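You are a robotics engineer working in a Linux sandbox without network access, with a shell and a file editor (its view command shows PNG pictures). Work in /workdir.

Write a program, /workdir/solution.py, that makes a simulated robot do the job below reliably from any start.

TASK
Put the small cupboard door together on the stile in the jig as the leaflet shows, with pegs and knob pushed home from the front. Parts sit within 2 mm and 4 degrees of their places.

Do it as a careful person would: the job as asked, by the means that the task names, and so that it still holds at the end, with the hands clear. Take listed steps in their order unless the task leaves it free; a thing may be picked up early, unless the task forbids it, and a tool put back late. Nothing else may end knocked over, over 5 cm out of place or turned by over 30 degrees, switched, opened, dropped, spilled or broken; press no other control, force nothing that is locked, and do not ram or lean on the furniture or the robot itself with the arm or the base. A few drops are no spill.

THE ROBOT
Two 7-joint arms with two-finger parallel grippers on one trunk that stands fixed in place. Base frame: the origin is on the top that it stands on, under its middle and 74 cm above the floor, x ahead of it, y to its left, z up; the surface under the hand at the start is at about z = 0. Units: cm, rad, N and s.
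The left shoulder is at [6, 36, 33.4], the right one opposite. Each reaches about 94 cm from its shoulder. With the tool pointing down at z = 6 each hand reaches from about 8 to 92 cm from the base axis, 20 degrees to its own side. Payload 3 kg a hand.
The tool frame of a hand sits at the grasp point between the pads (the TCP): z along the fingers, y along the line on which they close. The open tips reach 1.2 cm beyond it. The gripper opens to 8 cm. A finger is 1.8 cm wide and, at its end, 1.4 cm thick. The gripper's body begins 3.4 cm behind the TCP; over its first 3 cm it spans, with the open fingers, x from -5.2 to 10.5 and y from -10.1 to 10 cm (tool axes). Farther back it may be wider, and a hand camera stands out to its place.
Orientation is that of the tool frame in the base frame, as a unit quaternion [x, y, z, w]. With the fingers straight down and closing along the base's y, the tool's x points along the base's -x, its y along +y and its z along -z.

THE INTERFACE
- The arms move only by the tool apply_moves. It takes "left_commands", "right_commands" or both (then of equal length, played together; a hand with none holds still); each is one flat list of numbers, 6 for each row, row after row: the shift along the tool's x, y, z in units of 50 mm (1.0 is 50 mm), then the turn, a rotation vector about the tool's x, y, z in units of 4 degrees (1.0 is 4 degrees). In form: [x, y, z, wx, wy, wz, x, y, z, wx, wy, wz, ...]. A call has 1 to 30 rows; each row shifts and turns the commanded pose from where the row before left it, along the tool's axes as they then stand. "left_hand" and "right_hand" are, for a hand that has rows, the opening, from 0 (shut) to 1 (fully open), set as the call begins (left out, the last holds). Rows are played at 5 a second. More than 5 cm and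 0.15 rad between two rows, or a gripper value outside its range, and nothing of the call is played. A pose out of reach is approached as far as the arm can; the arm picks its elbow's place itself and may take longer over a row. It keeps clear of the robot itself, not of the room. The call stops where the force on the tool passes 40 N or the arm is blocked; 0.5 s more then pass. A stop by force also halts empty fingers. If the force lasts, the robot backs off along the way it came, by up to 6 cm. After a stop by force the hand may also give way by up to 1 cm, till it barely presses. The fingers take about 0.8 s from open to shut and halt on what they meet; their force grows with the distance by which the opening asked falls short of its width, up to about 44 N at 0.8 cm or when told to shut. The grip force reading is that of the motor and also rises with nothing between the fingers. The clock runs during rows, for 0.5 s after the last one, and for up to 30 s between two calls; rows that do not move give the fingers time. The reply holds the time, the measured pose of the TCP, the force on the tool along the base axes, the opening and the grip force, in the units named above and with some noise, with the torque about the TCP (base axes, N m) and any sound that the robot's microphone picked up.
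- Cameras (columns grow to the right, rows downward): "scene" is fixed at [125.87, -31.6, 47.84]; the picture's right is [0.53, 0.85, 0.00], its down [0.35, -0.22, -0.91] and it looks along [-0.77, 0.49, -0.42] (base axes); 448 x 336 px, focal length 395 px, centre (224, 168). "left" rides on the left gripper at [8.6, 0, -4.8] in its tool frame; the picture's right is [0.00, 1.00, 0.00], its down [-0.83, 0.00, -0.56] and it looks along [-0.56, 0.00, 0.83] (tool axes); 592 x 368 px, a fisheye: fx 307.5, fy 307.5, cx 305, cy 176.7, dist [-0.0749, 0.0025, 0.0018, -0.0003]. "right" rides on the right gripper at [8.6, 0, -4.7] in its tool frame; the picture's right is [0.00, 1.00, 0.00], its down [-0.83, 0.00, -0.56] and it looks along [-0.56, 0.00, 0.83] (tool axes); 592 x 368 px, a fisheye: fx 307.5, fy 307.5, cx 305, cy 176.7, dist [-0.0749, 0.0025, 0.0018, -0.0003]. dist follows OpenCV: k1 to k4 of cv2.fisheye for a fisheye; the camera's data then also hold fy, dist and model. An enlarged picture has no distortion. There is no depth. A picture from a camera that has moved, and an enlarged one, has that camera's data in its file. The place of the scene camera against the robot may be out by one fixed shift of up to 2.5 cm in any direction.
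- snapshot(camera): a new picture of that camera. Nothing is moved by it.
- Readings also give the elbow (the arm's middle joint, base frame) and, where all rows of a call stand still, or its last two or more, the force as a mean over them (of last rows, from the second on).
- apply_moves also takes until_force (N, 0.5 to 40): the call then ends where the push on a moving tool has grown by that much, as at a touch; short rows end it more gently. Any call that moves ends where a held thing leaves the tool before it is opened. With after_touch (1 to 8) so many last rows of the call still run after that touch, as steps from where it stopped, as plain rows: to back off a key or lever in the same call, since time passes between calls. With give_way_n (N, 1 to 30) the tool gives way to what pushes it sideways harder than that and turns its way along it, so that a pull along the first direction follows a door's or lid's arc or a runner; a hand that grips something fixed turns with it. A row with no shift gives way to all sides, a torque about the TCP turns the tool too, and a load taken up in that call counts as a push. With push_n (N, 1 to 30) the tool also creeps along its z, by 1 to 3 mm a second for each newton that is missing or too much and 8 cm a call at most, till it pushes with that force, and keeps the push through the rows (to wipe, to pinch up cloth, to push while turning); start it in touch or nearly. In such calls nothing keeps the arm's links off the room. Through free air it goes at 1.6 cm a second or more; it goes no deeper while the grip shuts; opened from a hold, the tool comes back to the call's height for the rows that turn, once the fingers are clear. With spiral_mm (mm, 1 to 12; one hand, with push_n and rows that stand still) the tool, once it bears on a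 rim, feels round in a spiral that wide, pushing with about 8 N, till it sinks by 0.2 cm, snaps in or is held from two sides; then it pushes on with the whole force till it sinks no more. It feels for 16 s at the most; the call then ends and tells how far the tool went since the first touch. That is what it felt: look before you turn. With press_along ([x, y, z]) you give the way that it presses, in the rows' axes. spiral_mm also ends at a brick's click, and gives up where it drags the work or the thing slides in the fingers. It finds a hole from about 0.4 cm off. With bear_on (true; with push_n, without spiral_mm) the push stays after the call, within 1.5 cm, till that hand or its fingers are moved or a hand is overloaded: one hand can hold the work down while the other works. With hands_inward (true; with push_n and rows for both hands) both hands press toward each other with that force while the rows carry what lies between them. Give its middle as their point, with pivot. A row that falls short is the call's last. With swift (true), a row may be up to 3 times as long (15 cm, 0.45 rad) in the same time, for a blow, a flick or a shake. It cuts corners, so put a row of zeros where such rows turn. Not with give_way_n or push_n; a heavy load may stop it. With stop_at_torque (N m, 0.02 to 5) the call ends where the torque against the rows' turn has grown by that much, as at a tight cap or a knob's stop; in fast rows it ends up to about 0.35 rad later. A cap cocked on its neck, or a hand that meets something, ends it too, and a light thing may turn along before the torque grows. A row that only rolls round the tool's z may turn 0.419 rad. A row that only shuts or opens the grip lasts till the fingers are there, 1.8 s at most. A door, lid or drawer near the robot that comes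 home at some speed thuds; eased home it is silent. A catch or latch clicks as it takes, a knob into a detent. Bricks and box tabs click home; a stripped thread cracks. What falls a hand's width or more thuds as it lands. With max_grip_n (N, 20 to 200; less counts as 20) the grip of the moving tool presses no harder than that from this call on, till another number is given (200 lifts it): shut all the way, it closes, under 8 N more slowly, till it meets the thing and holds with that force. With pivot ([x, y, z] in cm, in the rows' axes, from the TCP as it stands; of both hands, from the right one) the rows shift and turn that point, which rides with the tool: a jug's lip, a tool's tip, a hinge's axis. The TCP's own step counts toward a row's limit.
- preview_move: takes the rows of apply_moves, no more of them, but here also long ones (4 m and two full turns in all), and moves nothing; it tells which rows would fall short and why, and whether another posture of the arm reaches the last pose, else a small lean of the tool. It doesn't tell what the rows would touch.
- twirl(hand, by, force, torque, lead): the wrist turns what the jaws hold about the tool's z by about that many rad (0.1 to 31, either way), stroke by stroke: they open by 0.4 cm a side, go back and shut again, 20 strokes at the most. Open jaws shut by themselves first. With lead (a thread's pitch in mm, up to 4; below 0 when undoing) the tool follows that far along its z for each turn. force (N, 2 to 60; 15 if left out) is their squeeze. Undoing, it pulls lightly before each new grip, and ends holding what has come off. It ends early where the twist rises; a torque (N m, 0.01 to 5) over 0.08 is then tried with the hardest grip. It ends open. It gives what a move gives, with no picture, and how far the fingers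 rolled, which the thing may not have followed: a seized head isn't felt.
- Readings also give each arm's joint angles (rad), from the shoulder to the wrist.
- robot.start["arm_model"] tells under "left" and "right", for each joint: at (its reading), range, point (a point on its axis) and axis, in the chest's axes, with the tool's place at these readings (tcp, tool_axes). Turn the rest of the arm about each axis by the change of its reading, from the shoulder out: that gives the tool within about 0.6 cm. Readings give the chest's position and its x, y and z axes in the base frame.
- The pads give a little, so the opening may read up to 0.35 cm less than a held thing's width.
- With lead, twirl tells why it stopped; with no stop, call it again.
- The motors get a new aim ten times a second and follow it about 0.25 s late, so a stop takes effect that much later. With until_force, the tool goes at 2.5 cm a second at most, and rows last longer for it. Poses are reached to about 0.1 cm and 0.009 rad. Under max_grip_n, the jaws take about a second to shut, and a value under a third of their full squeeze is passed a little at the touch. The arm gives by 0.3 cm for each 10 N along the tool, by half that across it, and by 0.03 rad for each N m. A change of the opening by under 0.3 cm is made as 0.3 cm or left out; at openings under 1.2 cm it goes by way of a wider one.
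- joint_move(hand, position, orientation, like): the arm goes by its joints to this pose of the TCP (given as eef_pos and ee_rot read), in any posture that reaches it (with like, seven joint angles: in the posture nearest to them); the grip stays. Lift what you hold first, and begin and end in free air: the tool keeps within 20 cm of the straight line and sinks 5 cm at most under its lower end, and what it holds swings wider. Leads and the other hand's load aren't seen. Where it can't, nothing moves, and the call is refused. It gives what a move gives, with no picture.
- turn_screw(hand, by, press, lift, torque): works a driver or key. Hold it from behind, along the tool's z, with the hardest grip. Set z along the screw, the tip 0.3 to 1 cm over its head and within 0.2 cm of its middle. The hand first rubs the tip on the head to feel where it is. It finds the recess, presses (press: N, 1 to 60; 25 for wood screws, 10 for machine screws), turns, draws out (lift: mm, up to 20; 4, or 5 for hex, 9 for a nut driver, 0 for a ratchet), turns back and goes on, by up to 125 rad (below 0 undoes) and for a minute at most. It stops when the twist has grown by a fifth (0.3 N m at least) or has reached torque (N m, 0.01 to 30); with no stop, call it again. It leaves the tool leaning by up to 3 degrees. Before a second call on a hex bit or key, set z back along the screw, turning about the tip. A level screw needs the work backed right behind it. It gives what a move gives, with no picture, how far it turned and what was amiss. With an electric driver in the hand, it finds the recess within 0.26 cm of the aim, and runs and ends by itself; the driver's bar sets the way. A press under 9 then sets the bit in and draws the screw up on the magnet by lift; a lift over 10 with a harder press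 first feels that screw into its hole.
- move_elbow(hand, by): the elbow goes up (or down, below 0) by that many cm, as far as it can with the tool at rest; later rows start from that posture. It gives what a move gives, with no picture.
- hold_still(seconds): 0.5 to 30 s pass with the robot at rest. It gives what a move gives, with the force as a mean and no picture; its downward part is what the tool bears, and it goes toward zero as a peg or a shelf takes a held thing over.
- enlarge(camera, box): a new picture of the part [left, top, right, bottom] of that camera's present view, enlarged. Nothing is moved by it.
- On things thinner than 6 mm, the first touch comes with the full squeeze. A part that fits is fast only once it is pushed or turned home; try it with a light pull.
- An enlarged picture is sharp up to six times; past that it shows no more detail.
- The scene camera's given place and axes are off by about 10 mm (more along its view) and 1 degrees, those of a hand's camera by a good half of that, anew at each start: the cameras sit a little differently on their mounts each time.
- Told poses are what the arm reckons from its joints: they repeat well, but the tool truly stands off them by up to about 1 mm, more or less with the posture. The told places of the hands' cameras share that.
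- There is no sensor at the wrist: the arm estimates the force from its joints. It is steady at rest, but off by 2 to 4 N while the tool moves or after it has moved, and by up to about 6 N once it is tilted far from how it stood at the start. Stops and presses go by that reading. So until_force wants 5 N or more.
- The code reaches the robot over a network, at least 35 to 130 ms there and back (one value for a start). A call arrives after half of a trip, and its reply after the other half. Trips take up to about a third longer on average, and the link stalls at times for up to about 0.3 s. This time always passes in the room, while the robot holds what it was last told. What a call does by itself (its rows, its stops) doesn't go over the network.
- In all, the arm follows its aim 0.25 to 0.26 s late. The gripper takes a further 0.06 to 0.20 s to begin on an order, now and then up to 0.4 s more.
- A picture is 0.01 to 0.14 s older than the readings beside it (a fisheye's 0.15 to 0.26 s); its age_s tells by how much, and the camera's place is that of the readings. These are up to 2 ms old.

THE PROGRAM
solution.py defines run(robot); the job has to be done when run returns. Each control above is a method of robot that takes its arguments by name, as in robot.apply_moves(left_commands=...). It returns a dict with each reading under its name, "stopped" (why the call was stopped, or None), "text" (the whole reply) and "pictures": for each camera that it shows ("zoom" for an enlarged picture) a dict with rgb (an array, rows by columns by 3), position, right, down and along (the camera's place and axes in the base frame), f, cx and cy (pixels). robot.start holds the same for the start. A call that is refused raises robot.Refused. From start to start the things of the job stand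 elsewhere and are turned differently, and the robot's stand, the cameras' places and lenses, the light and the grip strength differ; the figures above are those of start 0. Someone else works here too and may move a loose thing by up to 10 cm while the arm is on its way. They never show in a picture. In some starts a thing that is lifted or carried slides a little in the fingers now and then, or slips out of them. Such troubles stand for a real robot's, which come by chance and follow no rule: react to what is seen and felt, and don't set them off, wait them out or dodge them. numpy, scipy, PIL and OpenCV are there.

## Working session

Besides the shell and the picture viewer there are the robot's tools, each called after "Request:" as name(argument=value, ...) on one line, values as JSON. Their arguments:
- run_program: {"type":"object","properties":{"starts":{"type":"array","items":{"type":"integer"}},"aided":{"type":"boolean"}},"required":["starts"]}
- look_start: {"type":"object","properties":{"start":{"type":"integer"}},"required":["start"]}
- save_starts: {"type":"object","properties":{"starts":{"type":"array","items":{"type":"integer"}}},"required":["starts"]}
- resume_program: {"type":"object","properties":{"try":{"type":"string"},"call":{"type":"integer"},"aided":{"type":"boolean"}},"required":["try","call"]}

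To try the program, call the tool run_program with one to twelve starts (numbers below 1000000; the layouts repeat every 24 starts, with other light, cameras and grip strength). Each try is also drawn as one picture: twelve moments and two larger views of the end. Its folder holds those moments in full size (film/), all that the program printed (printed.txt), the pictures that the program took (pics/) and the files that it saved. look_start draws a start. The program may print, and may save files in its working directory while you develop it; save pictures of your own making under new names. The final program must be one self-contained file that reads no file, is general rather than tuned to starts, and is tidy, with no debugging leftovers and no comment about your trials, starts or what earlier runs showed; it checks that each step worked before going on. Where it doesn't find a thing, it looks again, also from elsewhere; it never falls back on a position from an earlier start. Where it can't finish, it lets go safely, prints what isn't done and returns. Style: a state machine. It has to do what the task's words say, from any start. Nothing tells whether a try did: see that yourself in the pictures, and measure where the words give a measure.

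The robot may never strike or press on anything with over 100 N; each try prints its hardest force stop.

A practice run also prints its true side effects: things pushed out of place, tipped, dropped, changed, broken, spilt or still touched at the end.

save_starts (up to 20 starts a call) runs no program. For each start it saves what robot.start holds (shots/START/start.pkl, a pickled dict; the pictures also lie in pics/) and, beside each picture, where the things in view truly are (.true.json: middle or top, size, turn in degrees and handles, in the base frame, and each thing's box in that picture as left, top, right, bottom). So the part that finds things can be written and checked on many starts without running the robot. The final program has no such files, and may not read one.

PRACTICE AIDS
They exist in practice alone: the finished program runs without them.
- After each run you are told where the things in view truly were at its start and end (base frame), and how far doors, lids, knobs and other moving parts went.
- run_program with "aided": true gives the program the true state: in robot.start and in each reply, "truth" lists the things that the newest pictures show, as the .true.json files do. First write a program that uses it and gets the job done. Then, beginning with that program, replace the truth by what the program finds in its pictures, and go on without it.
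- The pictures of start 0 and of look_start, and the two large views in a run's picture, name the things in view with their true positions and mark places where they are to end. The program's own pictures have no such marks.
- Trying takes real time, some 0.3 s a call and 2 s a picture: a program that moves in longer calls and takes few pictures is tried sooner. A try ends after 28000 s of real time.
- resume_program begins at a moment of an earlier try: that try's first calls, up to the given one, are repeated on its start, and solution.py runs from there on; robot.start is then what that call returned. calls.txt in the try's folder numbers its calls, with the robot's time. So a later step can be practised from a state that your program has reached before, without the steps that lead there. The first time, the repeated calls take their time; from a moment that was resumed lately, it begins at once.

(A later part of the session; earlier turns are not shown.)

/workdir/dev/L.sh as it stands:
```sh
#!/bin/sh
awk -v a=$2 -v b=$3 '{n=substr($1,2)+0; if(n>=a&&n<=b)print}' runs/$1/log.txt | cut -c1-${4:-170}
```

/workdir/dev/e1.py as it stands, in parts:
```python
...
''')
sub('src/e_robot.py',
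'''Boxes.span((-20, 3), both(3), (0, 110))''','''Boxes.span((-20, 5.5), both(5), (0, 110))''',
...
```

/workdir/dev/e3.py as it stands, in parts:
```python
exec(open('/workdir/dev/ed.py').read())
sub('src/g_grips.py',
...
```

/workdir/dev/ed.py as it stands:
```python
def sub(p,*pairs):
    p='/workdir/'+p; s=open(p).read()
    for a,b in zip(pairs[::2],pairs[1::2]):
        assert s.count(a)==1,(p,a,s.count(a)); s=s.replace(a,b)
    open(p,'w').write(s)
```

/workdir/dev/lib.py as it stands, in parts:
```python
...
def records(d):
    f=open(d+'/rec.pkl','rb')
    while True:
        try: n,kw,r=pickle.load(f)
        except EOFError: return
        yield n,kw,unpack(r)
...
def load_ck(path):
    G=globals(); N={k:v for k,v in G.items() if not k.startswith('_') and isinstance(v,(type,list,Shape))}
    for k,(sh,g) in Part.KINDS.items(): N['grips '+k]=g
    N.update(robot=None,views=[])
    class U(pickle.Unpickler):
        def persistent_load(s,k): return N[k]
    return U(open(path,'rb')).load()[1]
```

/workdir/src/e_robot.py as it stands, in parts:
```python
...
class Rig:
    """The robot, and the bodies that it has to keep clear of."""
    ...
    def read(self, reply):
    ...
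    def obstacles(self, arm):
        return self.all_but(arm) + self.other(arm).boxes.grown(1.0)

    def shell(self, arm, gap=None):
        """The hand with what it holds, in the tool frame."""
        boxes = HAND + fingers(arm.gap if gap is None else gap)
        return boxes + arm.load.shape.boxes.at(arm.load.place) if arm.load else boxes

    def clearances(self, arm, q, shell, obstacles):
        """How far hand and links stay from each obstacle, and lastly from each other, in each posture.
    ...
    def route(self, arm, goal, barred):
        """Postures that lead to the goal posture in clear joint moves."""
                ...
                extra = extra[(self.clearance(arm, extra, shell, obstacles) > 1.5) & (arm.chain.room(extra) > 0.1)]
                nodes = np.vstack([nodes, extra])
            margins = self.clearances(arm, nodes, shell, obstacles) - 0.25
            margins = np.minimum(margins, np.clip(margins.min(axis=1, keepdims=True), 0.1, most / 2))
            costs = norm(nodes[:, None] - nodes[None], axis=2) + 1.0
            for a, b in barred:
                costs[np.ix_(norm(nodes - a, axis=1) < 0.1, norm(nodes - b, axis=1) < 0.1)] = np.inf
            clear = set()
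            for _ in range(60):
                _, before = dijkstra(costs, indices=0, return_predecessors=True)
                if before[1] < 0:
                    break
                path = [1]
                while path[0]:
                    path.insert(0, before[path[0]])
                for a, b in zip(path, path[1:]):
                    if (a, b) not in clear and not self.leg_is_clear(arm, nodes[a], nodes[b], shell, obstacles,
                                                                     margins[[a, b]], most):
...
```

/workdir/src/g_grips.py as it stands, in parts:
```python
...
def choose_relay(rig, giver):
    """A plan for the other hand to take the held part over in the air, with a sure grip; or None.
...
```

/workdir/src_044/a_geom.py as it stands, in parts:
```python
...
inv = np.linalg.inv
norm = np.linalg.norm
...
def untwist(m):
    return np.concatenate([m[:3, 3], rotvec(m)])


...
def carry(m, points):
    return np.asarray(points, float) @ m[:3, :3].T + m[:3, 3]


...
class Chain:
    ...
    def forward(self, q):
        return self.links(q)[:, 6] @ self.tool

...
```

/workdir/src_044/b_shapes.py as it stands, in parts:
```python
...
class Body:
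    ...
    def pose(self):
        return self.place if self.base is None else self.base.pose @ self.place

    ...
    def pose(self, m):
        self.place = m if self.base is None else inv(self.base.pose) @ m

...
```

View /workdir/dev/m.png

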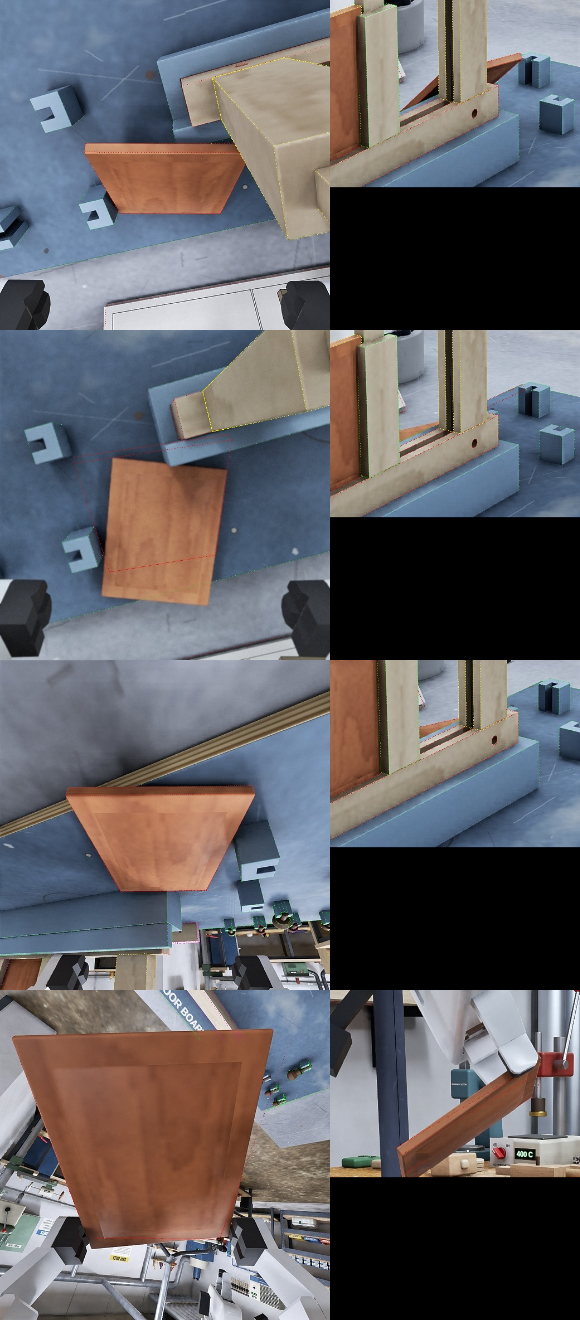

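```bash
cd /workdir && cat src/i_bench.py
```

```text
# ----------------------------------------------------------------------------
# The bench: what the pictures have shown of the things on the table
# ----------------------------------------------------------------------------
# Pairs of an eye and what it looks at, in the board frame.
SURVEY = {"right": [((-25, 2, 42), (-22, 2, 2)), ((-44, 8, 33), (-22, -2, 2)), ((-16, 26, 44), (-14, 8, 2)),
                    ((-8, 8, 44), (-2, 28, 12))],
          "left": [((2, -6, 42), (-12, 0, 2)), ((-22, -32, 30), (-22, -8, 3)), ((-2, 14, 40), (-14, 8, 2)),
                   ((16, -28, 32), (12, -4, 3))]}

# How far a fit may move each kind of thing: three shifts and three turns.
HAND_MOUNT = [0.6, 0.6, 1.0, 0.012, 0.012, 0.012]
SCENE_MOUNT = [1.5, 1.5, 2.5, 0.02, 0.02, 0.02]
FREE = [1, 1, 1, 0.03, 0.03, 0.03]
STEADY = [0.04, 0.04, 0.04, 0.001, 0.001, 0.001]
SWAY = [0.05, 0.05, 0.05, 0.001, 0.001, 0.001]
NEARBY = [0.15, 0.15, 0.15, 0.004, 0.004, 0.004]
ON_BOARD = [0.05, 0.05, 0.02, 0.003, 0.003, 0.003]
IN_JOINT = [0.03, 0.03, 0.02, 0.012, 0.012, 0.012]
LOOSE = [0.3, 0.3, 0.2, 0.04, 0.04, 0.06]
IN_HAND = [0.3, 0.05, 0.3, 0.01, 0.06, 0.01]
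ASKEW = [0.3, 0.3, 0.3, 0.1, 0.1, 0.1]


class Lost:
    """A part that has to be looked for, near a point or anywhere."""

    def __init__(self, kind, near):
        self.kind, self.near = kind, near


def directions(headings, heights):
    return np.array([[math.cos(a) * math.cos(e), math.sin(a) * math.cos(e), math.sin(e)]
                     for a, e in grid(headings, heights) * DEG])


def around(body, margin=1.0):
    """The corners of a box round the body."""
    ends = body.shape.edges[:, :2].reshape(-1, 3)
    return carry(body.pose, grid(*np.transpose([ends.min(axis=0) - margin, ends.max(axis=0) + margin])))


class Bench:
    """The board, the door and the loose parts, and the ways to look at them.

    The board is fitted anew wherever a hand works, which takes up that arm's own error there;
    home is its pose from the survey, kept up with the scene camera.
    """

    def __init__(self, rig):
        self.rig, self.rng = rig, rig.rng
        self.board, self.home = Body("board", BOARD, np.eye(4)), None
        self.hinge, self.hinge_home = Body("hinge stile", HINGE_STILE, HINGE_AT, self.board), HINGE_AT
        self.leaflet = Body("leaflet", LEAFLET, np.eye(4))
        self.steps = door_steps(self.hinge)
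        self.slots = [slot for step in self.steps for slot in step]
        self.bodies = rig.bodies = [self.board, self.hinge]
        self.bodies += [Part(kind, place, self.board) for kind, places in RACKS.items() for place in places]
        self.lost = [Lost("rail", None) for _ in JOINTS]
        self.views, self.found = [], False
        self.watched, self.clearness = None, 0     # the scene camera's own error, and how well it shows the board

    def loose(self, *kinds):
        return [b for b in self.bodies if isinstance(b, Part) and b.base is self.board and b.kind in (kinds or Part.KINDS)]

    def others(self, body):
        return boxes_of([b for b in self.bodies if b is not body])

    def reset(self):
        """Put board and door back at home."""
        self.board.pose, self.hinge.place = self.home, self.hinge_home
        for slot in self.slots:
            if slot.done:
                slot.part.place = slot.nearest(slot.part.place)

    def track(self):
        """Follow the board, which may creep on the table, with the scene camera. Tells whether it is still found."""
        self.reset()
        view = self.rig.picture(None, carry(self.home, grid((-36, 30), (-18, 18), (0, 8))))
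        slack = {self.board: [0.5, 0.5, 0.001, 0.0001, 0.0001, 0.02], self.hinge: None}
        share, _ = fit([view], slack, self.bodies, reach=(0.8, 0.4, 0.2, 0.1))[self.board]
        if self.watched is None:
            self.watched, self.clearness = inv(self.home) @ self.board.pose, share
        now = self.board.pose @ inv(self.watched)
        log("track", round(share, 2), round(self.clearness, 2), untwist(inv(self.home) @ now)[[0, 1, 5]])  # DBG
        if share < self.clearness - 0.18:
            self.found = False
        elif share > 0.55 and np.dot(apart(self.home, now), (1, 20)) > 0.1:
            self.home = now
        self.reset()
        return self.found

    def lose(self, part, near):
        if part.slot:
            part.slot.part, part.slot.done, part.slot.presses = None, False, 0
        self.bodies.remove(part)
        self.lost.append(Lost(part.kind, near))

    # -- the whole table -----------------------------------------------------
    def tour(self, stations, span):
        """Pictures from the stations, taken from above all that may stand on the table, and of the span."""
        rig, views = self.rig, []
        rig.unseen = Boxes.span((-45, 38), both(24), (0, 16)).at(self.board.pose)
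        if self.leaflet not in self.bodies:
            rig.unseen += Boxes.span(both(35), (17, 55), (0, 27)).at(self.board.pose)
        for arm in rig.arms:
            if arm.middle[2] < 30:
                rig.park(arm)
        for arm in rig.arms[::-1]:
            own = []
            for eye, target in stations[arm.name]:
                offsets = np.vstack([np.zeros(3), 6 * np.eye(3), -6 * np.eye(3)[:2], 8 * self.rng.normal(size=(3, 3))])
                q, cost = rig.viewpoint(arm, carry(self.board.pose, target), carry(self.board.pose, eye + offsets),
                                        0.15 * norm(offsets, axis=1), own)
                if np.isfinite(cost):
                    rig.travel(arm, q)
                    own.append(rig.picture(arm, carry(arm.pose @ CAMERA_MOUNT, grid((-7.2, 7.2), (-7.8, 5.5), [10]))))
            rig.park(arm)
            views += own
        rig.unseen = Boxes()
        return views + [rig.picture(None, carry(self.board.pose, points)) for points in span]

    def mounts(self, views, sway):
        """The slack of the views and of their lenses."""
        return {**{view.lens: SCENE_MOUNT if view.lens is self.rig.scene_lens else HAND_MOUNT for view in views},
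                **dict.fromkeys(views, sway)}

    def aim_scene_lens(self, views, marks):
        """Fit the scene camera to the marks from several starts. Gives the share of their edges that match."""
        lens, trials = self.rig.scene_lens, []
        starts = [twist((0, 0, 0, *step, 0)) for step in sorted(0.015 * grid(range(-3, 4), range(-3, 4)), key=norm)]
        for lens.fix, rough in [(lens.fix, ()), (starts[0], (2, 1))] + [(start, (1,)) for start in starts]:
            shares = fit(views, {**dict.fromkeys(marks), **self.mounts(views, None)}, rough=rough,
                         reach=(0.8, 0.5, 0.3, 0.2, 0.1), count=150)
            trials.append((overall(shares.values()), lens.fix))
            if trials[-1][0] > 0.78:
                break
        share, lens.fix = max(trials, key=lambda trial: trial[0])
        log("scene", [round(t[0], 2) for t in trials])  # DBG
        return share

    def survey(self):
        """Find the board, how the cameras sit, the leaflet and the lost parts. Tells whether the board was found."""
        rig = self.rig
        if self.home is None:
            cameras = {"left": rig.left, "right": rig.right, "scene": None}
            self.board.pose, _ = find_board([rig.view_of(p, cameras[name]) for name, p in rig.cameras.items()], self.rng)
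        views = self.views = self.tour(SURVEY, [grid((-42, end), (-22, 24), (0, 10)) for end in (36, 2)])
        self.board.pose, _ = find_board(views, self.rng, self.board.pose)
        marks = [self.hinge] + self.loose("stile", "panel") + [s.part for s in self.slots if s.part and not s.is_pin]
        slack = {self.board: [3, 3, 0.05, 0.001, 0.001, 0.1], **dict.fromkeys(marks)}
        near, far = views[:-2], views[-2:]
        fit(near, {**slack, **self.mounts(near, None)}, rough=(3, 2, 1.2), reach=(), count=200)
        fit(near, {**slack, **self.mounts(near, FREE)}, rough=(1.5, 1, 0.6), reach=(0.8, 0.5, 0.3, 0.2), count=200)
        clear = self.aim_scene_lens(far, [self.board] + marks)
        slack.update(dict.fromkeys(marks, ON_BOARD))
        shares = fit(views, {**slack, **self.mounts(views, STEADY)}, reach=(0.15, 0.1), count=200)
        log([untwist(l.fix) for l in (rig.left.lens, rig.right.lens, rig.scene_lens)], [round(norm(v.sway[:3, 3]), 2) for v in views])  # DBG
        log("board", shares)  # DBG
        self.home, self.hinge_home, self.watched = self.board.pose, self.hinge.place, None
        self.leaflet.pose, _ = find_leaflet(views, self.board, self.rng)
        if self.leaflet not in self.bodies:
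            self.bodies.append(self.leaflet)
        fit(views, {self.leaflet: [1, 1, 0.01, 0.001, 0.001, 0.05]}, self.bodies, reach=(0.8, 0.4, 0.2))
        self.found = min(shares[self.board][0], shares[self.hinge][0], clear) > 0.62
        if self.found:
            for slot in self.slots:
                slot.done = slot.done and (slot.is_pin or shares[slot.part][0] > 0.55)
            self.identify(views)
        else:
            rig.left.lens.fix = rig.right.lens.fix = np.eye(4)
        return self.found

    def calibrate(self):
        """Refine the cameras' mounts, the board and the parts with all pictures since the survey."""
        slack = {self.board: [0.3, 0.3, 0.05, 0.001, 0.001, 0.01], self.hinge: ON_BOARD}
        slack.update(dict.fromkeys(self.loose("rail", "stile", "panel"), [0.2, 0.2, 0.2, 0.03, 0.03, 0.03]))
        fit(self.views, {**slack, **self.mounts(self.views, STEADY)}, self.bodies, reach=(0.4, 0.2, 0.1, 0.06), count=150)
        self.home, self.hinge_home, self.views, self.watched = self.board.pose, self.hinge.place, [], None

    def identify(self, views):
        """Give up the loose parts that the views don't show in their places, and find the lost ones."""
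        for part in self.loose():
            before = part.place
            share, count = fit(views, {part: LOOSE}, self.bodies, reach=(0.5, 0.25, 0.12), count=100)[part]
            if count > 30 and share < 0.5:
                log("missing", part.kind, round(share, 2), count)  # DBG
                self.lose(part, carry(self.board.pose, before[:3, 3]))
            elif count < 100 or part.kind != "rail":
                part.place = before
        for lost in sorted(self.lost, key=lambda lost: list(Part.KINDS).index(lost.kind)):
            region = (self.board.middle, 60) if lost.near is None else (lost.near, 20)
            found = find_part(lost.kind, Part.KINDS[lost.kind][0], views, self.board, self.bodies, self.rng, *region)
            if found is not None:
                part = Part(lost.kind, inv(self.board.pose) @ found, self.board)
                part.place = rolled(part.place, Z) if part.is_pin else part.place
                self.bodies.append(part)
                self.lost.remove(lost)
                log("found", lost.kind, untwist(self.bodies[-1].place))  # DBG

    def search(self, near):
        """Look for the lost parts from all round a point."""
        spot = np.append(carry(inv(self.board.pose), near)[:2], 2.0)
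        turned = self.rng.uniform(0, 60)
        ring = [spot + 32 * way for way in directions(turned + np.arange(0, 360, 72), [58])] + [spot + 32 * Z]
        ring.sort(key=lambda eye: carry(self.board.pose, eye)[1])
        stations = {"right": [(eye, spot) for eye in ring[:3]], "left": [(eye, spot) for eye in ring[3:]]}
        views = self.tour(stations, [spot + CORNERS * [16, 16, 6]])
        fit(views, {self.board: None, self.hinge: None, **dict.fromkeys(views, NEARBY)}, self.bodies, reach=(0.3, 0.15))
        keep(views[:3], self.bodies, "search")  # DBG
        self.identify(views)

    # -- one thing from near by ----------------------------------------------
    def visit(self, arms, target, eyes, costs, move, count):
        """Move the camera that does it most easily to one of the eyes, which come best first. Gives its arm, or None.

        So many of the first eyes are tried, and some of the others. An eye with no way to it rules out its like.
        """
        for _ in range(3):
            some = [*range(len(eyes))[:count], *range(len(eyes))[count::1 + len(eyes) // (4 * count)]]
            choices = [(*self.rig.viewpoint(arm, target, eyes[some], costs[some]), arm) for arm in arms if some]
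            q, cost, arm = min(choices, key=lambda choice: choice[1], default=(None, np.inf, None))
            if not np.isfinite(cost):
                break
            with contextlib.suppress(NoWay):
                move(arm, q)
                return arm
            log("no way to an eye")  # DBG
            others = norm(eyes - (arm.chain.forward(q)[0] @ CAMERA_MOUNT)[:3, 3], axis=1) > 10
            eyes, costs = eyes[others], costs[others]
        return None

    def look_at(self, target, eyes, costs):
        """Bring either hand's camera to one of the eyes. Gives its arm, or None."""
        order = np.argsort(costs)
        return self.visit(self.rig.arms, target, eyes[order], costs[order], self.rig.bring, 6)

    def look(self, arm, points, helper=None):
        """Enlarged pictures of the points by the arm's camera, the scene camera and the helper's camera."""
        others = [None, helper] if helper else [None]
        return [self.rig.picture(arm, points)] + [self.rig.picture(a, points).ride(self.board, self.home) for a in others]

    def post_helper(self, arm, slot, tools):
        """Bring the other hand's camera to see the slot from another side, clear of the arm at these poses.

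        Gives that hand, or None.
        """
        rig, helper, target = self.rig, self.rig.other(arm), slot.mouth - 0.8 * slot.way
        postures, _ = arm.chain.solve(np.array(tools), [arm.q] * len(tools), 12)
        swept = [(HAND + fingers(arm.gap + 0.9)).at(tool) + arm.limbs(q) for tool, q in zip(tools, postures)]
        screens = self.others(arm.load) + swept[0]
        mouths = slot.mouth + slot.corners @ self.hinge.pose[:3, :3].T
        marks = np.vstack([mouths - back * slot.way for back in (0.3, 0.9, 1.6)])
        sights = unit(target - np.array([(tools[0] @ CAMERA_MOUNT)[:3, 3], rig.cameras["scene"]["position"]]))
        ways = directions(range(0, 360, 15), (5, 12, 22, 35, 50))
        eyes = np.vstack([target + far * ways for far in (*(slot.viewing * np.array([1.1, 1.5, 1.9])), 37, 44)])
        ways = unit(eyes - target)
        hidden = np.array([screens.hide(eye, marks).mean() for eye in eyes])
        costs = (3 * (ways @ slot.way) ** 2 + (ways @ sights.T) ** 2 @ [2, 1] + 4 * hidden
                 + 0.06 * norm(eyes - target, axis=1) + self.rng.uniform(0, 0.4, len(eyes)))
        order = [k for k in np.argsort(costs) if hidden[k] < 0.4 and screens.distances(eyes[k:k + 1]).min() > 5]
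        rig.unseen = sum(swept, Boxes()).grown(1.0)
        posted = self.visit([helper], target, eyes[order], costs[order], rig.travel, 10)
        rig.unseen = Boxes()
        log("helper", carry(inv(self.hinge.pose), (helper.pose @ CAMERA_MOUNT)[:3, 3]) - carry(inv(self.hinge.pose), target)) if posted else log("no helper", len(order))  # DBG
        return posted

    def read_side(self, rail, side):
        """Look for a groove in one of a rail's narrow sides. Tells whether the rail is still there."""
        screens, scored = self.others(rail), []
        for eye in np.vstack([rail.middle + far * directions(range(0, 360, 20), (22, 33, 44, 55, 75)) for far in (22, 34)]):
            if side * (eye - rail.middle) @ rail.pose[:3, 0] > 0.4 * norm(eye - rail.middle):
                seen, square = side_in_sight(rail, side, eye, screens)
                if seen.sum() >= 8:
                    scored.append((3 * (1 - square) + 1.5 * (1 - seen.mean()) + 0.02 * norm(eye - rail.middle), eye))
        arm = self.look_at(rail.middle, np.array([s[1] for s in scored]), np.array([s[0] for s in scored]))
        if arm is None:
            return True
        view = self.rig.picture(arm, around(rail))
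        spread = [1.2, 1.2, 0.2, 0.03, 0.03, 0.15]
        there = seek([view], rail, shift(*rail.middle), spread, LOOSE, self.bodies, self.rng) > 0.6
        keep([view], self.bodies, "side")  # DBG
        if there:
            rail.grooves[int(side > 0)] += groove_evidence(view, rail, side, screens)
            self.views += [view] if self.views else []
        return there

    def fit_door(self, views, focus, reach, extra=None):
        """Fit board and door, and the extra bodies with their slack, as they stand round the focus."""
        slack = {self.board: (focus, NEARBY), self.hinge: ON_BOARD, **{view: SWAY for view in views if view.base}}
        for slot in self.slots:
            if slot.done and not slot.is_pin:
                slot.part.place = slot.nearest(slot.part.place)
                slack[slot.part] = (self.hinge.pose @ shift(slot.place[0, 3]), IN_JOINT)
        return fit(views, {**slack, **(extra or {})}, self.bodies, reach=reach)

    def locate(self, view, focus, door):
        """Fit the board to one hand camera's view, from several starts across it."""
        trials = []
        for step in sorted(0.22 * grid((0, -1, 1), (0, -1, 1)), key=norm):
            self.board.pose = moved(self.home, view.pose[:3, :2] @ step)
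            shares = fit([view], {self.board: (focus, NEARBY), **dict.fromkeys(door)}, self.bodies,
                         reach=(0.2, 0.1, 0.06), count=120)
            drift = norm(carry(self.board.pose @ inv(self.home), focus[:3, 3]) - focus[:3, 3])
            trials.append((overall(shares.values()) - 0.2 * drift, self.board.pose))
            if trials[-1][0] > 0.85:
                break
        self.board.pose = max(trials, key=lambda trial: trial[0])[1]
        self.note = f"{trials[0][0]:.2f}>{max(t[0] for t in trials):.2f} {carry(inv(self.home) @ self.board.pose @ inv(self.home), focus[:3, 3]) - carry(inv(self.home), focus[:3, 3])}"  # DBG

    def align(self, views, focus):
        """Fit board and door afresh, and tie the other cameras' views to them. Gives the share that matches."""
        self.reset()
        door = [self.hinge] + [slot.part for slot in self.slots if slot.done and not slot.is_pin]
        fit(views[1:2], {self.board: None, **dict.fromkeys(door), views[1]: NEARBY}, self.bodies,
            reach=(0.3, 0.15, 0.1), count=150)
        note = ""  # DBG
        for view in views[2:]:
            self.locate(view.ride(None, None), focus, door)
            view.ride(self.board, self.board.pose)
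            note = "helper " + self.note  # DBG
        self.locate(views[0], focus, door)
        share = overall(self.fit_door(views, focus, (0.16, 0.08)).values())
        log("  align", round(share, 2), self.note, note)  # DBG
        return share

    def refit(self, part, arm, far=1.2, angle=0.15):
        """Look at a loose part and fit it anew, so far from where it was. Tells whether it is there."""
        views, before = self.look(arm, around(part, far + 1)), part.place
        self.align(views, shift(*part.middle))
        share = seek(views, part, shift(*part.middle), [far, far, 0.2, 0.03, 0.03, angle], LOOSE, self.bodies, self.rng)
        if share > 0.5:
            share = self.fit_door(views, shift(*part.middle), (0.15, 0.1, 0.06), {part: LOOSE})[part][0]
        keep(views, self.bodies, "refit")  # DBG
        if share < 0.6:
            part.place = before
        return share >= 0.6

    def measure(self, arm, views, focus, earlier=()):
        """Fit the held part and the door together; earlier views count for the part unless it has slid since.

        Gives the shares of the part's and the door's edges that match.
        """
        part, slack = arm.load, IN_HAND if arm.hold.sure else ASKEW
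        for view, before in zip(views[1:], earlier[1:]):
            view.home, view.sway = before.home, before.sway
        if not earlier:
            self.align(views, focus)
        if not earlier or fit(views, {part: None}, self.bodies, reach=(0.1,))[part][0] < 0.65:
            for view in earlier:
                view.stale = part
            seek(views, part, arm.pose, np.array(slack) * [4, 2, 4, 4, 6, 1], slack, self.bodies, self.rng)
        shares = self.fit_door([*views, *earlier], focus, (0.16, 0.08, 0.05), {part: (arm.pose, slack)})
        held, _ = shares.pop(part)
        log("measure", part.kind, round(held, 2), "door", round(overall(shares.values()), 2), "hand", untwist(part.place @ arm.hold.tool), len(earlier))  # DBG
        keep(views, self.bodies, "measure")  # DBG
        return held, overall(shares.values())

    def see_held(self, arm, cameras):
        """Fit the part that the arm holds in the air to pictures by these cameras. Tells whether it shows."""
        part = arm.load
        views = [self.rig.picture(camera, around(part, 2.0)) for camera in cameras]
        share = seek(views, part, arm.pose, [1.2, 0.2, 1.0, 0.1, 0.4, 0.1], ASKEW, self.bodies, self.rng)
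        keep(views, self.bodies, "held")  # DBG
        return share > 0.5

    def standing_out(self, slot, views):
        """How far the slot's part stands out of its place; None where the views don't show it there."""
        part, done, trials = slot.part, slot.done, []
        slot.done = False
        if self.align(views, slot.pose) < 0.45:
            raise Trouble("the door does not show clearly")
        place, way = slot.nearest(part.pose, slot.pose), slot.way
        for out in (0, 0.25, 0.5, 0.8, 1.1, 1.5, 1.9, 2.3):
            part.pose, droop = moved(place, -out * way), slot.is_pin * min(out, 1.0)
            slack = (frame(way, X + Y + Z, slot.mouth), [0.03, 0.03, 0.2, 0.01 + 0.06 * droop, 0.01 + 0.06 * droop, 0.01])
            share, count = fit(views, {part: slack}, self.bodies, reach=(0.2 + 0.2 * droop, 0.12, 0.06), count=200)[part]
            trials.append((share * min(1, count / 30), part.place))
        share, part.place = max(trials, key=lambda trial: trial[0])
        slot.done = done
        out = max((place[:3, 3] - carry(part.pose, p) + place[:3, :3] @ p) @ way for p in slot.corners)
        log("out", slot.name, round(out, 3), [round(t[0], 2) for t in trials])  # DBG
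        keep(views, self.bodies, "verify")  # DBG
        return out if share > 0.5 else None

    def inspect(self, slot):
        """How far the slot's part stands out, seen from near by across its way in."""
        part, place = slot.part, slot.pose
        target = place[:3, 3] - (0.6 if slot.is_pin else 0) * slot.way
        ways = directions(range(180, 361, 15), (5, 20, 35, 50, 65, 80)) @ self.hinge.pose[:3, :3].T
        slant = np.abs(ways @ slot.way) if slot.is_pin else 1 - ways @ -self.hinge.pose[:3, 1]
        good = (slant > 0.15) & (slant < 0.6) if slot.is_pin else slant < 0.3
        eyes = np.vstack([target + far * slot.viewing * ways[good] for far in (1, 1.4)])
        costs = np.tile(3 * slant[good], 2) + 0.04 * norm(eyes - target, axis=1)
        free = [not self.others(part).grown(-0.1).hide(eye, target[None] - 0.7 * self.hinge.pose[:3, 1])[0] for eye in eyes]
        arm = self.look_at(target, eyes[free], costs[free])
        if arm is None:
            raise Trouble(f"no camera gets a view of the {slot.name}")
        return self.standing_out(slot, self.look(arm, around(part, 2.0)))

    def review(self):
        """The slots whose parts do not show in their places in a picture of the whole door."""
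        middle = self.hinge.pose @ shift(z=6.1)
        ways = directions(range(240, 301, 15), (35, 45, 55)) @ self.hinge.pose[:3, :3].T
        arm = self.look_at(middle[:3, 3], middle[:3, 3] + 28 * ways, 2 * np.abs(ways @ middle[:3, 0]))
        if arm is None:
            raise Trouble("no camera gets a view of the door")
        views = self.look(arm, carry(middle, CORNERS * [14, 4, 9]))
        self.align(views, middle)
        shares = fit(views[:1], {slot.part: IN_JOINT for slot in self.slots}, self.bodies, reach=(0.12, 0.08))
        log("review", shares)  # DBG
        keep(views, self.bodies, "review")  # DBG
        return [slot for slot in self.slots if shares[slot.part][0] < 0.5 and shares[slot.part][1] > 20]
```

```bash
cd /workdir && export OMP_NUM_THREADS=1 && cat > dev/t90.py <<'E'
exec(open('/workdir/dev/lib.py').read())
job=load_ck('/workdir/runs/047_start1049/ck/0357.pkl'); rig=job.rig; arm=rig.right; part=job.part
print('q',arm.q,'pose',arm.pose, 'load',untwist(arm.load.place))
print('left',rig.left.q,rig.left.middle)
sh,ob=rig.shell(arm),rig.obstacles(arm)
c=rig.clearances(arm,arm.q,sh,ob)[0]; k=np.argsort(c)[:5]; print('start clearance',c[k],k,len(c),[ob.poses[i,:3,3] for i in k if i<len(ob)])
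plan=choose_relay(rig,arm); print(plan.cost,plan.q_place,plan.q_pick)
c=rig.clearances(arm,plan.q_place,sh,ob)[0]; k=np.argsort(c)[:5]; print('goal clearance',c[k],k,len(c))
for t in range(3):
    t0=time.time()
    try: print(rig.route(arm,plan.q_place,[]))
    except Trouble as e: print(e)
    print(time.time()-t0)
E
python3 dev/t90.py; dev/L.sh 047_start1049 357 400
```

```text
q [-0.442  1.276  1.393  2.574 -2.091  1.344  1.833] pose [[-0.787 -0.407  0.463 30.19 ]
 [-0.359  0.913  0.192  4.56 ]
 [-0.501 -0.015 -0.865  9.21 ]
 [ 0.     0.     0.     1.   ]] load [ 3.576  0.    -0.807 -1.584  1.584 -0.914]
left [-0.37  -0.653  0.003  2.353  0.002  1.442 -0.365] [38.97 48.59 46.03]
start clearance [0.705 1.544 1.781 1.781 2.311] [  9 149  42  40   8] 187 [array([42.246, -4.32 ,  6.189]), array([36.313,  3.903, 12.066]), array([42.912, -3.699,  6.406]), array([43.414, -3.198,  6.104]), array([43.39 , -3.184,  3.288])]
0.668355305325824 [ 0.699 -0.11  -0.006  2.19   0.412  0.528 -1.214] [ 0.186 -0.044 -0.076  2.34   1.607  1.515 -1.025]
goal clearance [5. 5. 5. 5. 5.] [0 1 2 3 4] 187
no clear way for the right arm
1.2078688144683838
no clear way for the right arm
1.144280195236206
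no clear way for the right arm
1.4743938446044922
[358 t636] track 0.85 0.86 [ 0.001  0.001 -0.   ]
[358 t636] --- HAND_OVER
[359 t639] !!! trouble in HAND_OVER no clear way for the right arm
[359 t639] --- RECOVER
[362 t645] track 0.85 0.86 [ 0.009  0.006 -0.   ]
[362 t645] --- HAND_OVER
[363 t647] !!! trouble in HAND_OVER no clear way for the right arm
[363 t647] --- RECOVER
[365 t650] track 0.86 0.86 [ 0.009  0.006 -0.   ]
[365 t650] --- HAND_OVER
[366 t653] !!! trouble in HAND_OVER no clear way for the right arm
[366 t653] --- RECOVER
[368 t656] track 0.85 0.86 [ 0.009  0.004 -0.   ]
[368 t656] --- HAND_OVER
[369 t658] !!! trouble in HAND_OVER no clear way for the right arm
[369 t658] --- RECOVER
[371 t660] track 0.86 0.86 [ 0.008  0.006 -0.   ]
[371 t660] --- HAND_OVER
[372 t663] !!! trouble in HAND_OVER no clear way for the right arm
[372 t663] --- RECOVER
[374 t666] track 0.85 0.86 [ 0.009  0.006 -0.   ]
[374 t666] --- HAND_OVER
[381 t678] seek panel 0.25 0.4 0.36 0.41 [ 0.396 -0.298  0.17   0.017 -0.544  0.024]
[381 t678] !!! trouble in HAND_OVER the panel does not show in the hand
[381 t678] --- RECOVER
[383 t680] track 0.87 0.86 [ 0.015  0.008 -0.   ]
[383 t680] !!! trouble in CHOOSE no place to lay the panel down
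[383 t680] --- RECOVER
[385 t682] track 0.86 0.86 [ 0.016  0.004 -0.001]
[385 t682] !!! trouble in CHOOSE no place to lay the panel down
[385 t682] --- RECOVER
[387 t684] track 0.87 0.86 [ 0.015  0.006 -0.   ]
[387 t684] --- LAY_DOWN
[387 t684] !!! trouble in LAY_DOWN no clear way for the right arm
[387 t684] --- RECOVER
[389 t693] track 0.86 0.86 [ 0.016  0.005 -0.   ]
[389 t693] !!! trouble in CHOOSE no place to lay the panel down
[389 t693] --- GIVE_UP
[392 t706] aim? right [-0.121 -0.191  0.083 -0.    -0.003  0.   ]
[393 t707] aim? right [-0.134 -0.202  0.082 -0.    -0.003  0.   ]
[394 t708] aim? right [-0.111 -0.183  0.119 -0.    -0.003  0.   ]
[394 t708] --- FINISH
```

```bash
cd /workdir && export OMP_NUM_THREADS=1 && cat > dev/t91.py <<'E'
exec(open('/workdir/dev/lib.py').read())
job=load_ck('/workdir/runs/047_start1049/ck/0357.pkl'); rig=job.rig; arm=rig.right; part=job.part
plan=choose_relay(rig,arm); goal=plan.q_place
sh,ob=rig.shell(arm),rig.obstacles(arm)
print(arm.chain.low if hasattr(arm.chain,'low') else dir(arm.chain))
orig=Rig.leg_is_clear
calls=[]
def spy(self,arm,a,b,shell,obstacles,margins,most):
    r=orig(self,arm,a,b,shell,obstacles,margins,most)
    calls.append((a,b,r,most)); return r
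Rig.leg_is_clear=spy
try: rig.route(arm,goal,[])
except Trouble as e: print(e)
for most in (2.9,2.0,1.5,1.0):
    c=[x for x in calls if x[3]==most]
    s=[x for x in c if norm(x[0]-arm.q)<1e-6]; g=[x for x in c if norm(x[1]-goal)<1e-6]
    print(most,len(c),'from start',len(s),sum(x[2] for x in s),'to goal',len(g),sum(x[2] for x in g),'ok',sum(x[2] for x in c))
for s in np.linspace(0,1,11):
    q=arm.q+s*(goal-arm.q); c=rig.clearances(arm,q,sh,ob)[0]
    print(round(s,1),arm.chain.forward(q)[0][:3,3],c[:-1].min().round(1),c[-1].round(1))
E
python3 dev/t91.py; sed -n '/^class Chain/,/^class /p' src/a_geom.py; sed -n '/^def seek/,/^def /p' src/*.py
```

```text
[-2.862 -1.728 -2.862  0.105 -2.862 -0.576 -3.648]
no clear way for the right arm
2.9 64 from start 29 2 to goal 5 0 ok 3
2.0 64 from start 59 4 to goal 5 0 ok 4
1.5 66 from start 60 6 to goal 7 0 ok 6
1.0 67 from start 60 7 to goal 8 0 ok 7
0.0 [30.234  4.498  9.212] 0.7 10.5
0.1 [27.548  0.383  3.363] -0.6 10.7
0.2 [26.709 -3.8    0.089] -3.0 12.1
0.3 [27.49  -6.903 -1.037] -4.1 13.4
0.4 [29.615 -8.32  -0.45 ] -3.2 14.3
0.5 [32.841 -7.916  1.654] -3.1 14.7
0.6 [36.891 -5.924  5.407] -3.8 13.8
0.7 [41.362 -2.879 11.149] -2.3 13.4
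0.8 [45.698  0.403 19.155] -0.1 12.8
0.9 [49.32   2.891 29.341] 5.0 12.8
1.0 [51.835  3.504 41.064] 5.0 13.0
class Chain:
    """Kinematics of one arm, for many postures at once."""

    def __init__(self, model, chest):
        self.at = np.array(model["at"])
        self.low, self.high = np.array(model["range"]).T
        self.points = carry(chest, model["point"])
        self.axes = unit(np.array(model["axis"]) @ chest[:3, :3].T)
        rot = Rotation.from_matrix(np.array(model["tool_axes"]).T).as_matrix()
        self.tool = chest @ pose(rot, model["tcp"])
        self.skew = np.array([np.cross(np.eye(3), a) for a in self.axes])

    def links(self, q):
        """How each link has moved from the model's posture: (n, 7, 4, 4)."""
        d = np.atleast_2d(q) - self.at
        out = np.zeros((len(d), 7, 4, 4))
        out[:, :, 3, 3] = 1
        rot = (np.eye(3) + np.sin(d)[..., None, None] * self.skew
               + (1 - np.cos(d))[..., None, None] * (self.skew @ self.skew))
        out[:, :, :3, :3] = rot
        out[:, :, :3, 3] = self.points - np.einsum("njab,jb->nja", rot, self.points)
        for j in range(1, 7):
            out[:, j] = out[:, j - 1] @ out[:, j]
        return out

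    def forward(self, q):
        return self.links(q)[:, 6] @ self.tool

    def jacobian(self, q):
        links = self.links(q)
        tool = links[:, 6] @ self.tool
        axes = np.einsum("njab,jb->nja", links[..., :3, :3], self.axes)
        points = np.einsum("njab,jb->nja", links[..., :3, :3], self.points) + links[..., :3, 3]
        slide = np.cross(axes, tool[:, None, :3, 3] - points) / 30
        return tool, np.concatenate([slide, axes], axis=2).transpose(0, 2, 1)

    def solve(self, goals, seeds, steps=40, centre=0.0):
        """Postures for the goals from the seeds, and which of them arrived."""
        q = np.array(seeds, float).reshape(-1, 7)
        goals = np.broadcast_to(goals, (len(q), 4, 4))
        low, high = self.low + 0.04, self.high - 0.04
        for step in range(steps + 1):
            tool, jac = self.jacobian(q)
            err = np.concatenate([(goals[:, :3, 3] - tool[:, :3, 3]) / 30,
                                  rotvec(goals[:, :3, :3] @ tool[:, :3, :3].transpose(0, 2, 1))], axis=1)
            size = norm(err, axis=1)
            if step == steps or (size.max() < 2e-4 and not centre):
                break
            free = np.clip(np.minimum(q - low, high - q) / 0.15, 0.05, 1)
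            weighted = jac * free[:, None, :]
            square = weighted @ jac.transpose(0, 2, 1) + (1e-4 + 0.05 * size ** 2)[:, None, None] * np.eye(6)
            wish = np.zeros_like(q)
            if centre and step < steps - 6:
                wish = centre * (np.exp((self.low - q) / 0.35) - np.exp((q - self.high) / 0.35))
                err = err - np.einsum("nab,nb->na", jac, wish)
            dq = wish + np.einsum("nab,na->nb", weighted, np.linalg.solve(square, err[..., None])[..., 0])
            dq *= np.minimum(1, 0.6 / np.maximum(np.abs(dq).max(axis=1), 1e-9))[:, None]
            q = np.clip(q + dq, low, high)
        return q, size < 2e-3

    def room(self, q):
        """Distance of the nearest joint from its limit."""
        return np.minimum(q - self.low, self.high - q).min(axis=-1)
def seek(views, body, pivot, spread, slack, around, rng):
    """Search round the body's pose, so far in the pivot's frame, and fit it where its edges match best.

    A stile's long edges also match where it has moved far along them, so it is tried all along its length.
    Returns the share of its edge points that lie on an edge.
    """
    start, screens, probes = body.pose, boxes_of(set(around) | {body}), []
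    for view in views:
        points, normals = view.outline(body, screens, 80)
        if len(points) > 10:
            directions = np.round(np.arctan2(normals[:, 1], normals[:, 0]) / (math.pi / 4)).astype(int) % 4
            probes.append((view, points, directions, edge_maps(view, 0.15 * view.f / norm(body.middle - view.eye))))

    def score(steps):
        poses, total = pivot @ twist(steps) @ inv(pivot) @ start, np.zeros(len(steps))
        for view, points, directions, maps in probes:
            pixels, seen = view.project(points @ poses[:, :3, :3].transpose(0, 2, 1) + poses[:, None, :3, 3])
            column, row = (np.where(seen[..., None], pixels, 0) + 0.5).astype(int).transpose(2, 0, 1)
            total += np.where(seen, maps[directions, row, column], 0.35).mean(axis=1)
        return total

    def attempt(m, least=0.0):
        body.pose = m
        share, count = fit(views, {body: (pivot, slack)}, around, reach=(0.3, 0.15, 0.08), count=150)[body]
        return share * min(1, count / 40) * (share > least), body.pose

    trials = [attempt(start)]
    for wide in (0.4, 1, 1):
        if trials[-1][0] <= 0.82:
            step, _ = climb(score, wide * rng.uniform(-1, 1, (2500, 6)) * spread, 0.1 * np.array(spread), rng, 5)
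            trials.append(attempt(pivot @ twist(step) @ inv(pivot) @ start))
    share, best = max(trials, key=lambda trial: trial[0])
    if body.kind == "stile" and 0.45 < share < 0.92:
        trials += [attempt(best @ shift(x), max(0.8, share + 0.05)) for x in np.arange(-11, 11, 0.5)]
    share, body.pose = max(trials, key=lambda trial: trial[0])
    log("seek", body.kind, [round(t[0], 2) for t in trials if t[0]], untwist(inv(pivot) @ body.pose @ inv(start) @ pivot))  # DBG
    return share


def find_board(views, rng, near=None):
```

```bash
cd /workdir && export OMP_NUM_THREADS=1 && python3 - <<'E'
exec(open('dev/ed.py').read())
sub('src/e_robot.py','''            for _ in range(60):
                _, before''','''            for _ in range(20 + 8 * count):
                _, before''')
E
cat > dev/t92.py <<'E'
exec(open('/workdir/dev/lib.py').read())
for ck in ('0357','0361','0364','0367','0370'):
  job=load_ck(f'/workdir/runs/047_start1049/ck/{ck}.pkl'); rig=job.rig; arm=rig.right; part=job.part
  plan=choose_relay(rig,arm)
  for t in range(3):
    t0=time.time()
    try: print(ck,arm.middle,len(rig.route(arm,plan.q_place,[])),end=' ')
    except Trouble as e: print(e,end=' ')
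    print(round(time.time()-t0,1))
E
python3 dev/t92.py
```

```text
0357 [30.19  4.56  9.21] 4 0.8
0357 [30.19  4.56  9.21] 5 0.6
0357 [30.19  4.56  9.21] 5 1.2
0361 [30.2   4.53 15.25] 4 0.6
0361 [30.2   4.53 15.25] 3 0.4
0361 [30.2   4.53 15.25] 4 0.7
0364 [30.2   4.54 15.24] 4 0.9
0364 [30.2   4.54 15.24] 4 0.7
0364 [30.2   4.54 15.24] 3 0.3
0367 [30.2   4.54 15.24] 4 0.5
0367 [30.2   4.54 15.24] 3 0.3
0367 [30.2   4.54 15.24] 4 0.6
0370 [30.2   4.54 15.24] 4 0.7
0370 [30.2   4.54 15.24] 4 0.9
0370 [30.2   4.54 15.24] 3 0.6
```

```bash
cd /workdir && cat dev/inject.py; cat dev/drops.txt; sed -n '/def hand_over/,/def let_go/p' src/j_job.py; sed -n '1,75p' src/c_models.py
```

```text
# development only: lets parts fall, to practise the recovery
DROPS = eval(open('/workdir/dev/drops.txt').read())
_take = Job.take
def _dropping_take(self):
    state = _take(self)
    arm = self.plan.arm
    if state is State.INSERT and DROPS.get(self.part.kind):
        drop = DROPS[self.part.kind].pop(0)
        if drop:
            B = self.bench.board.pose[:3, :3]
            goal = moved(arm.pose, B @ np.array(drop[:3], float))
            goal[:3, :3] = (B @ twist((0, 0, 0, *drop[3:]))[:3, :3] @ B.T) @ goal[:3, :3]
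            self.rig.glide(arm, goal)
            self.rig.jaws(arm, arm.gap + 3)
            self.rig.read(self.rig.robot.hold_still(seconds=1.5))
            log("@@@ dropped", self.part.kind, drop)
            raise Knock("dropped for practice")
    return state
Job.take = _dropping_take
_jobrun = Job.run
def _rolling_run(self):
    for p in self.bench.loose("peg", "knob"):
        p.place = rolled(p.place, Z)
    _jobrun(self)
Job.run = _rolling_run
{}
    def hand_over(self):
        """Hold the part out in the air, and take it over with the other hand."""
        rig, part, plan, taker, giver = self.rig, self.part, self.plan, self.plan.arm, self.part.base
        rig.jaws(taker, plan.hold.gap)
        rig.bring(giver, plan.q_place)
        self.feel_load(giver)
        if not self.bench.see_held(giver, [giver, None]):
            raise Trouble(f"the {part.kind} does not show in the hand")
        grip = part.pose @ plan.hold.tool
        rig.travel(taker, taker.chain.solve(grip @ shift(z=-BACK), plan.q_pick)[0][0])
        if not self.bench.see_held(giver, [taker, giver]):
            raise Trouble(f"the {part.kind} does not show between the hands")
        self.grasp(taker, part, plan.hold, -3.5 * (part.pose @ plan.hold.tool)[:3, 2])
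        self.let_go(giver, taker)
        rig.park(giver)
        self.tries = 0
        return State.CHOOSE

    def let_go(self, arm, base):


# ----------------------------------------------------------------------------
# The things of the job. Board frame: x along the stiles, y from the door's
# front to its back, z up from the table.
# ----------------------------------------------------------------------------
DECK = 1.4                                   # top of the board
HINGE_AT = shift(0, 5, 6)                    # the hinge stile in the board frame
JOINTS = (-10.0, 0.0, 10.0)                  # mortises along a stile
SOCKETS = [(-25.0, y) for y in (-10.0, -1.0, 8.0)]
SOCKET_TOP = 4.0
PANEL_RACKS = [(25.0, 4.0), (25.0, 11.5)]
PEG_CRADLES = [(x, -11.5) for x in (18.5, 23.0, 27.5, 32.0)]
KNOB_CRADLE = (25.0, -4.5)
CRADLE_TOP = 3.2
SHANK = 1.9                                  # length of a peg's or the knob's shank
GROOVE = 0.32                                # half the width of a groove
HOLE = 0.3                                   # from a stile's middle to its holes
RACKS = {"stile": [shift(0, -11, 3) @ turn(X, math.pi)], "panel": [shift(x, y, 6.45) for x, y in PANEL_RACKS],
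         "peg": [shift(x, y, CRADLE_TOP) for x, y in PEG_CRADLES], "knob": [shift(*KNOB_CRADLE, CRADLE_TOP)]}
LEAFLET_SLOPE = shift(0, 0, 0.15) @ turn(X, 60.5 * DEG)


def stile_shape(holes, foot=-1.6):
    """Mortises and groove toward +z."""
    s = Shape()
    s.block(both(13), both(1), (foot, 1.6), tone=1)
    s.boxes = (Boxes.span(both(13), both(1), (foot, 1.0)) + Boxes.span(both(13), (-1, -0.42), (foot, 1.6))
               + Boxes.span(both(13), (0.42, 1), (foot, 1.6)))
    side = [(-11.04, 0.42), (-8.96, 0.42), (-8.96, GROOVE), (-1.04, GROOVE), (-1.04, 0.42)]
    side += [(-x, y) for x, y in side[::-1]]
    s.mark([(x, y, 1.6) for x, y in side] + [(x, -y, 1.6) for x, y in side[::-1]], Z)
    for face in (-1, 1):
        for x in (-11.04, -8.96, -1.04, 1.04, 8.96, 11.04):
            s.edge((x, face * GROOVE, 1.6), (x, face * GROOVE, 1.0), -face * Y, -face * Y)
        for x in holes:
            s.hole((x, face, HOLE), face * Y, 0.33 if x else 0.38)
    return s


def rail_shape(grooves=()):
    """Length along z, width along x, with grooves on the named sides."""
    s = Shape()
    s.block(both(1.6), both(1), both(4.5), tone=1)
    for end in (-1, 1):
        s.boxes += Boxes.span(both(1), both(0.4), (4.4 * end, 6.8 * end))
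        s.loft([oblong(both(1), both(0.4), 4.5 * end), oblong(both(1), both(0.4), 6.75 * end),
                oblong(both(0.85), both(0.25), 6.9 * end)], ends=(False, True), tone=1)
        for face in (-1, 1):
            s.hole((0, 0.4 * face, (6.1 - HOLE) * end), face * Y, 0.335)
    for side, y in itertools.product(grooves, both(GROOVE)):
        s.edge((1.6 * side, y, -4.5), (1.6 * side, y, 4.5), side * X, side * X)
        for end in (-1, 1):
            s.edge((1.6 * side, y, 4.5 * end), (side, y, 4.5 * end), end * Z, end * Z)
    return s


def panel_shape():
    """Height along z, width along x, a raised field on both faces."""
    s = Shape()
    s.block(both(3.92), both(0.25), both(5.05), tone=1)
    s.boxes += Boxes.span(both(2.25), both(0.65), both(3.4)) + Boxes.span(both(2.65), both(0.45), both(3.8))
    return s


def pin_shape(head, radius):
    """The shank along +y from the shoulder at the origin."""
    s = Shape()
    s.turned(head + [(0, radius), (SHANK - 0.15, radius), (SHANK, radius - 0.15)])
    return s


def board_shape():
    s = Shape()
    s.boxes += Boxes.span(both(35), both(17), (0, DECK))
```

```bash
cd /workdir && grep -H 'left the tool' runs/0{2,3,4}*/log.txt | grep -v '!!!' | cut -c1-110 | wc -l; for f in runs/03[5-9]*/log.txt runs/04*/log.txt; do awk -v f=$f '/=====/{last=$0} /left the tool/&&!/!!!/{print f, substr(last,1,60), "->", $1,$2,$3}' $f; done | cut -c6-170
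```

```text
19
038_start96/log.txt [56 t125] ===== lay rail right 5.9 False x [0.259 0.966 0.   -> [68 t169] [joint_move
042_start1027/log.txt [156 t255] ===== end rail right 2.4 True x [-0.    -0.866 -0 -> [167 t275] [apply_moves
047_start1045/log.txt [135 t233] ===== end rail left 1.0 True x [-1.  0.  0.] z [- -> [146 t251] [joint_move
047_start1046/log.txt [175 t306] ===== end rail right 3.2 True x [ 0.001 -0.707 -0 -> [186 t328] [apply_moves
047_start1049/log.txt [244 t426] ===== panel left 2.1 True x [-0.985  0.    -0.174 -> [255 t448] [joint_move
```

```bash
cd /workdir && export OMP_NUM_THREADS=1 && cat > dev/t93.py <<'E'
exec(open('/workdir/dev/lib.py').read())
for n,(name,kw,r) in enumerate(records('/workdir/runs/047_start1049')):
    if n<350 or isinstance(r,str): continue
    T=pose(Rotation.from_quat(r['right_ee_rot']).as_matrix(),r['right_eef_pos']) if 'right_ee_rot' in r else None
    if T is not None: last=T
    ps=[t for t in r.get('truth') or [] if 'panel' in t['name'] and abs(t['centre'][2]-12.1)+abs(t['centre'][0]-47.1)>0.5]
    print(n,name,r.get('right_finger_gap'),r.get('right_gripper_force'),last[:3,3],[carry(inv(last),np.array(t['centre'])) for t in ps], (last[:3,:3].T@-Z))
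job=load_ck('/workdir/runs/047_start1049/ck/0357.pkl'); print(job.part.place)
E
python3 dev/t93.py
```

```text
Traceback (most recent call last):
  File "/workdir/dev/t93.py", line 7, in <module>
    print(n,name,r.get('right_finger_gap'),r.get('right_gripper_force'),last[:3,3],[carry(inv(last),np.array(t['centre'])) for t in ps], (last[:3,:3].T@-Z))
                                                                        ^^^^
NameError: name 'last' is not defined. Did you mean: 'list'?
```

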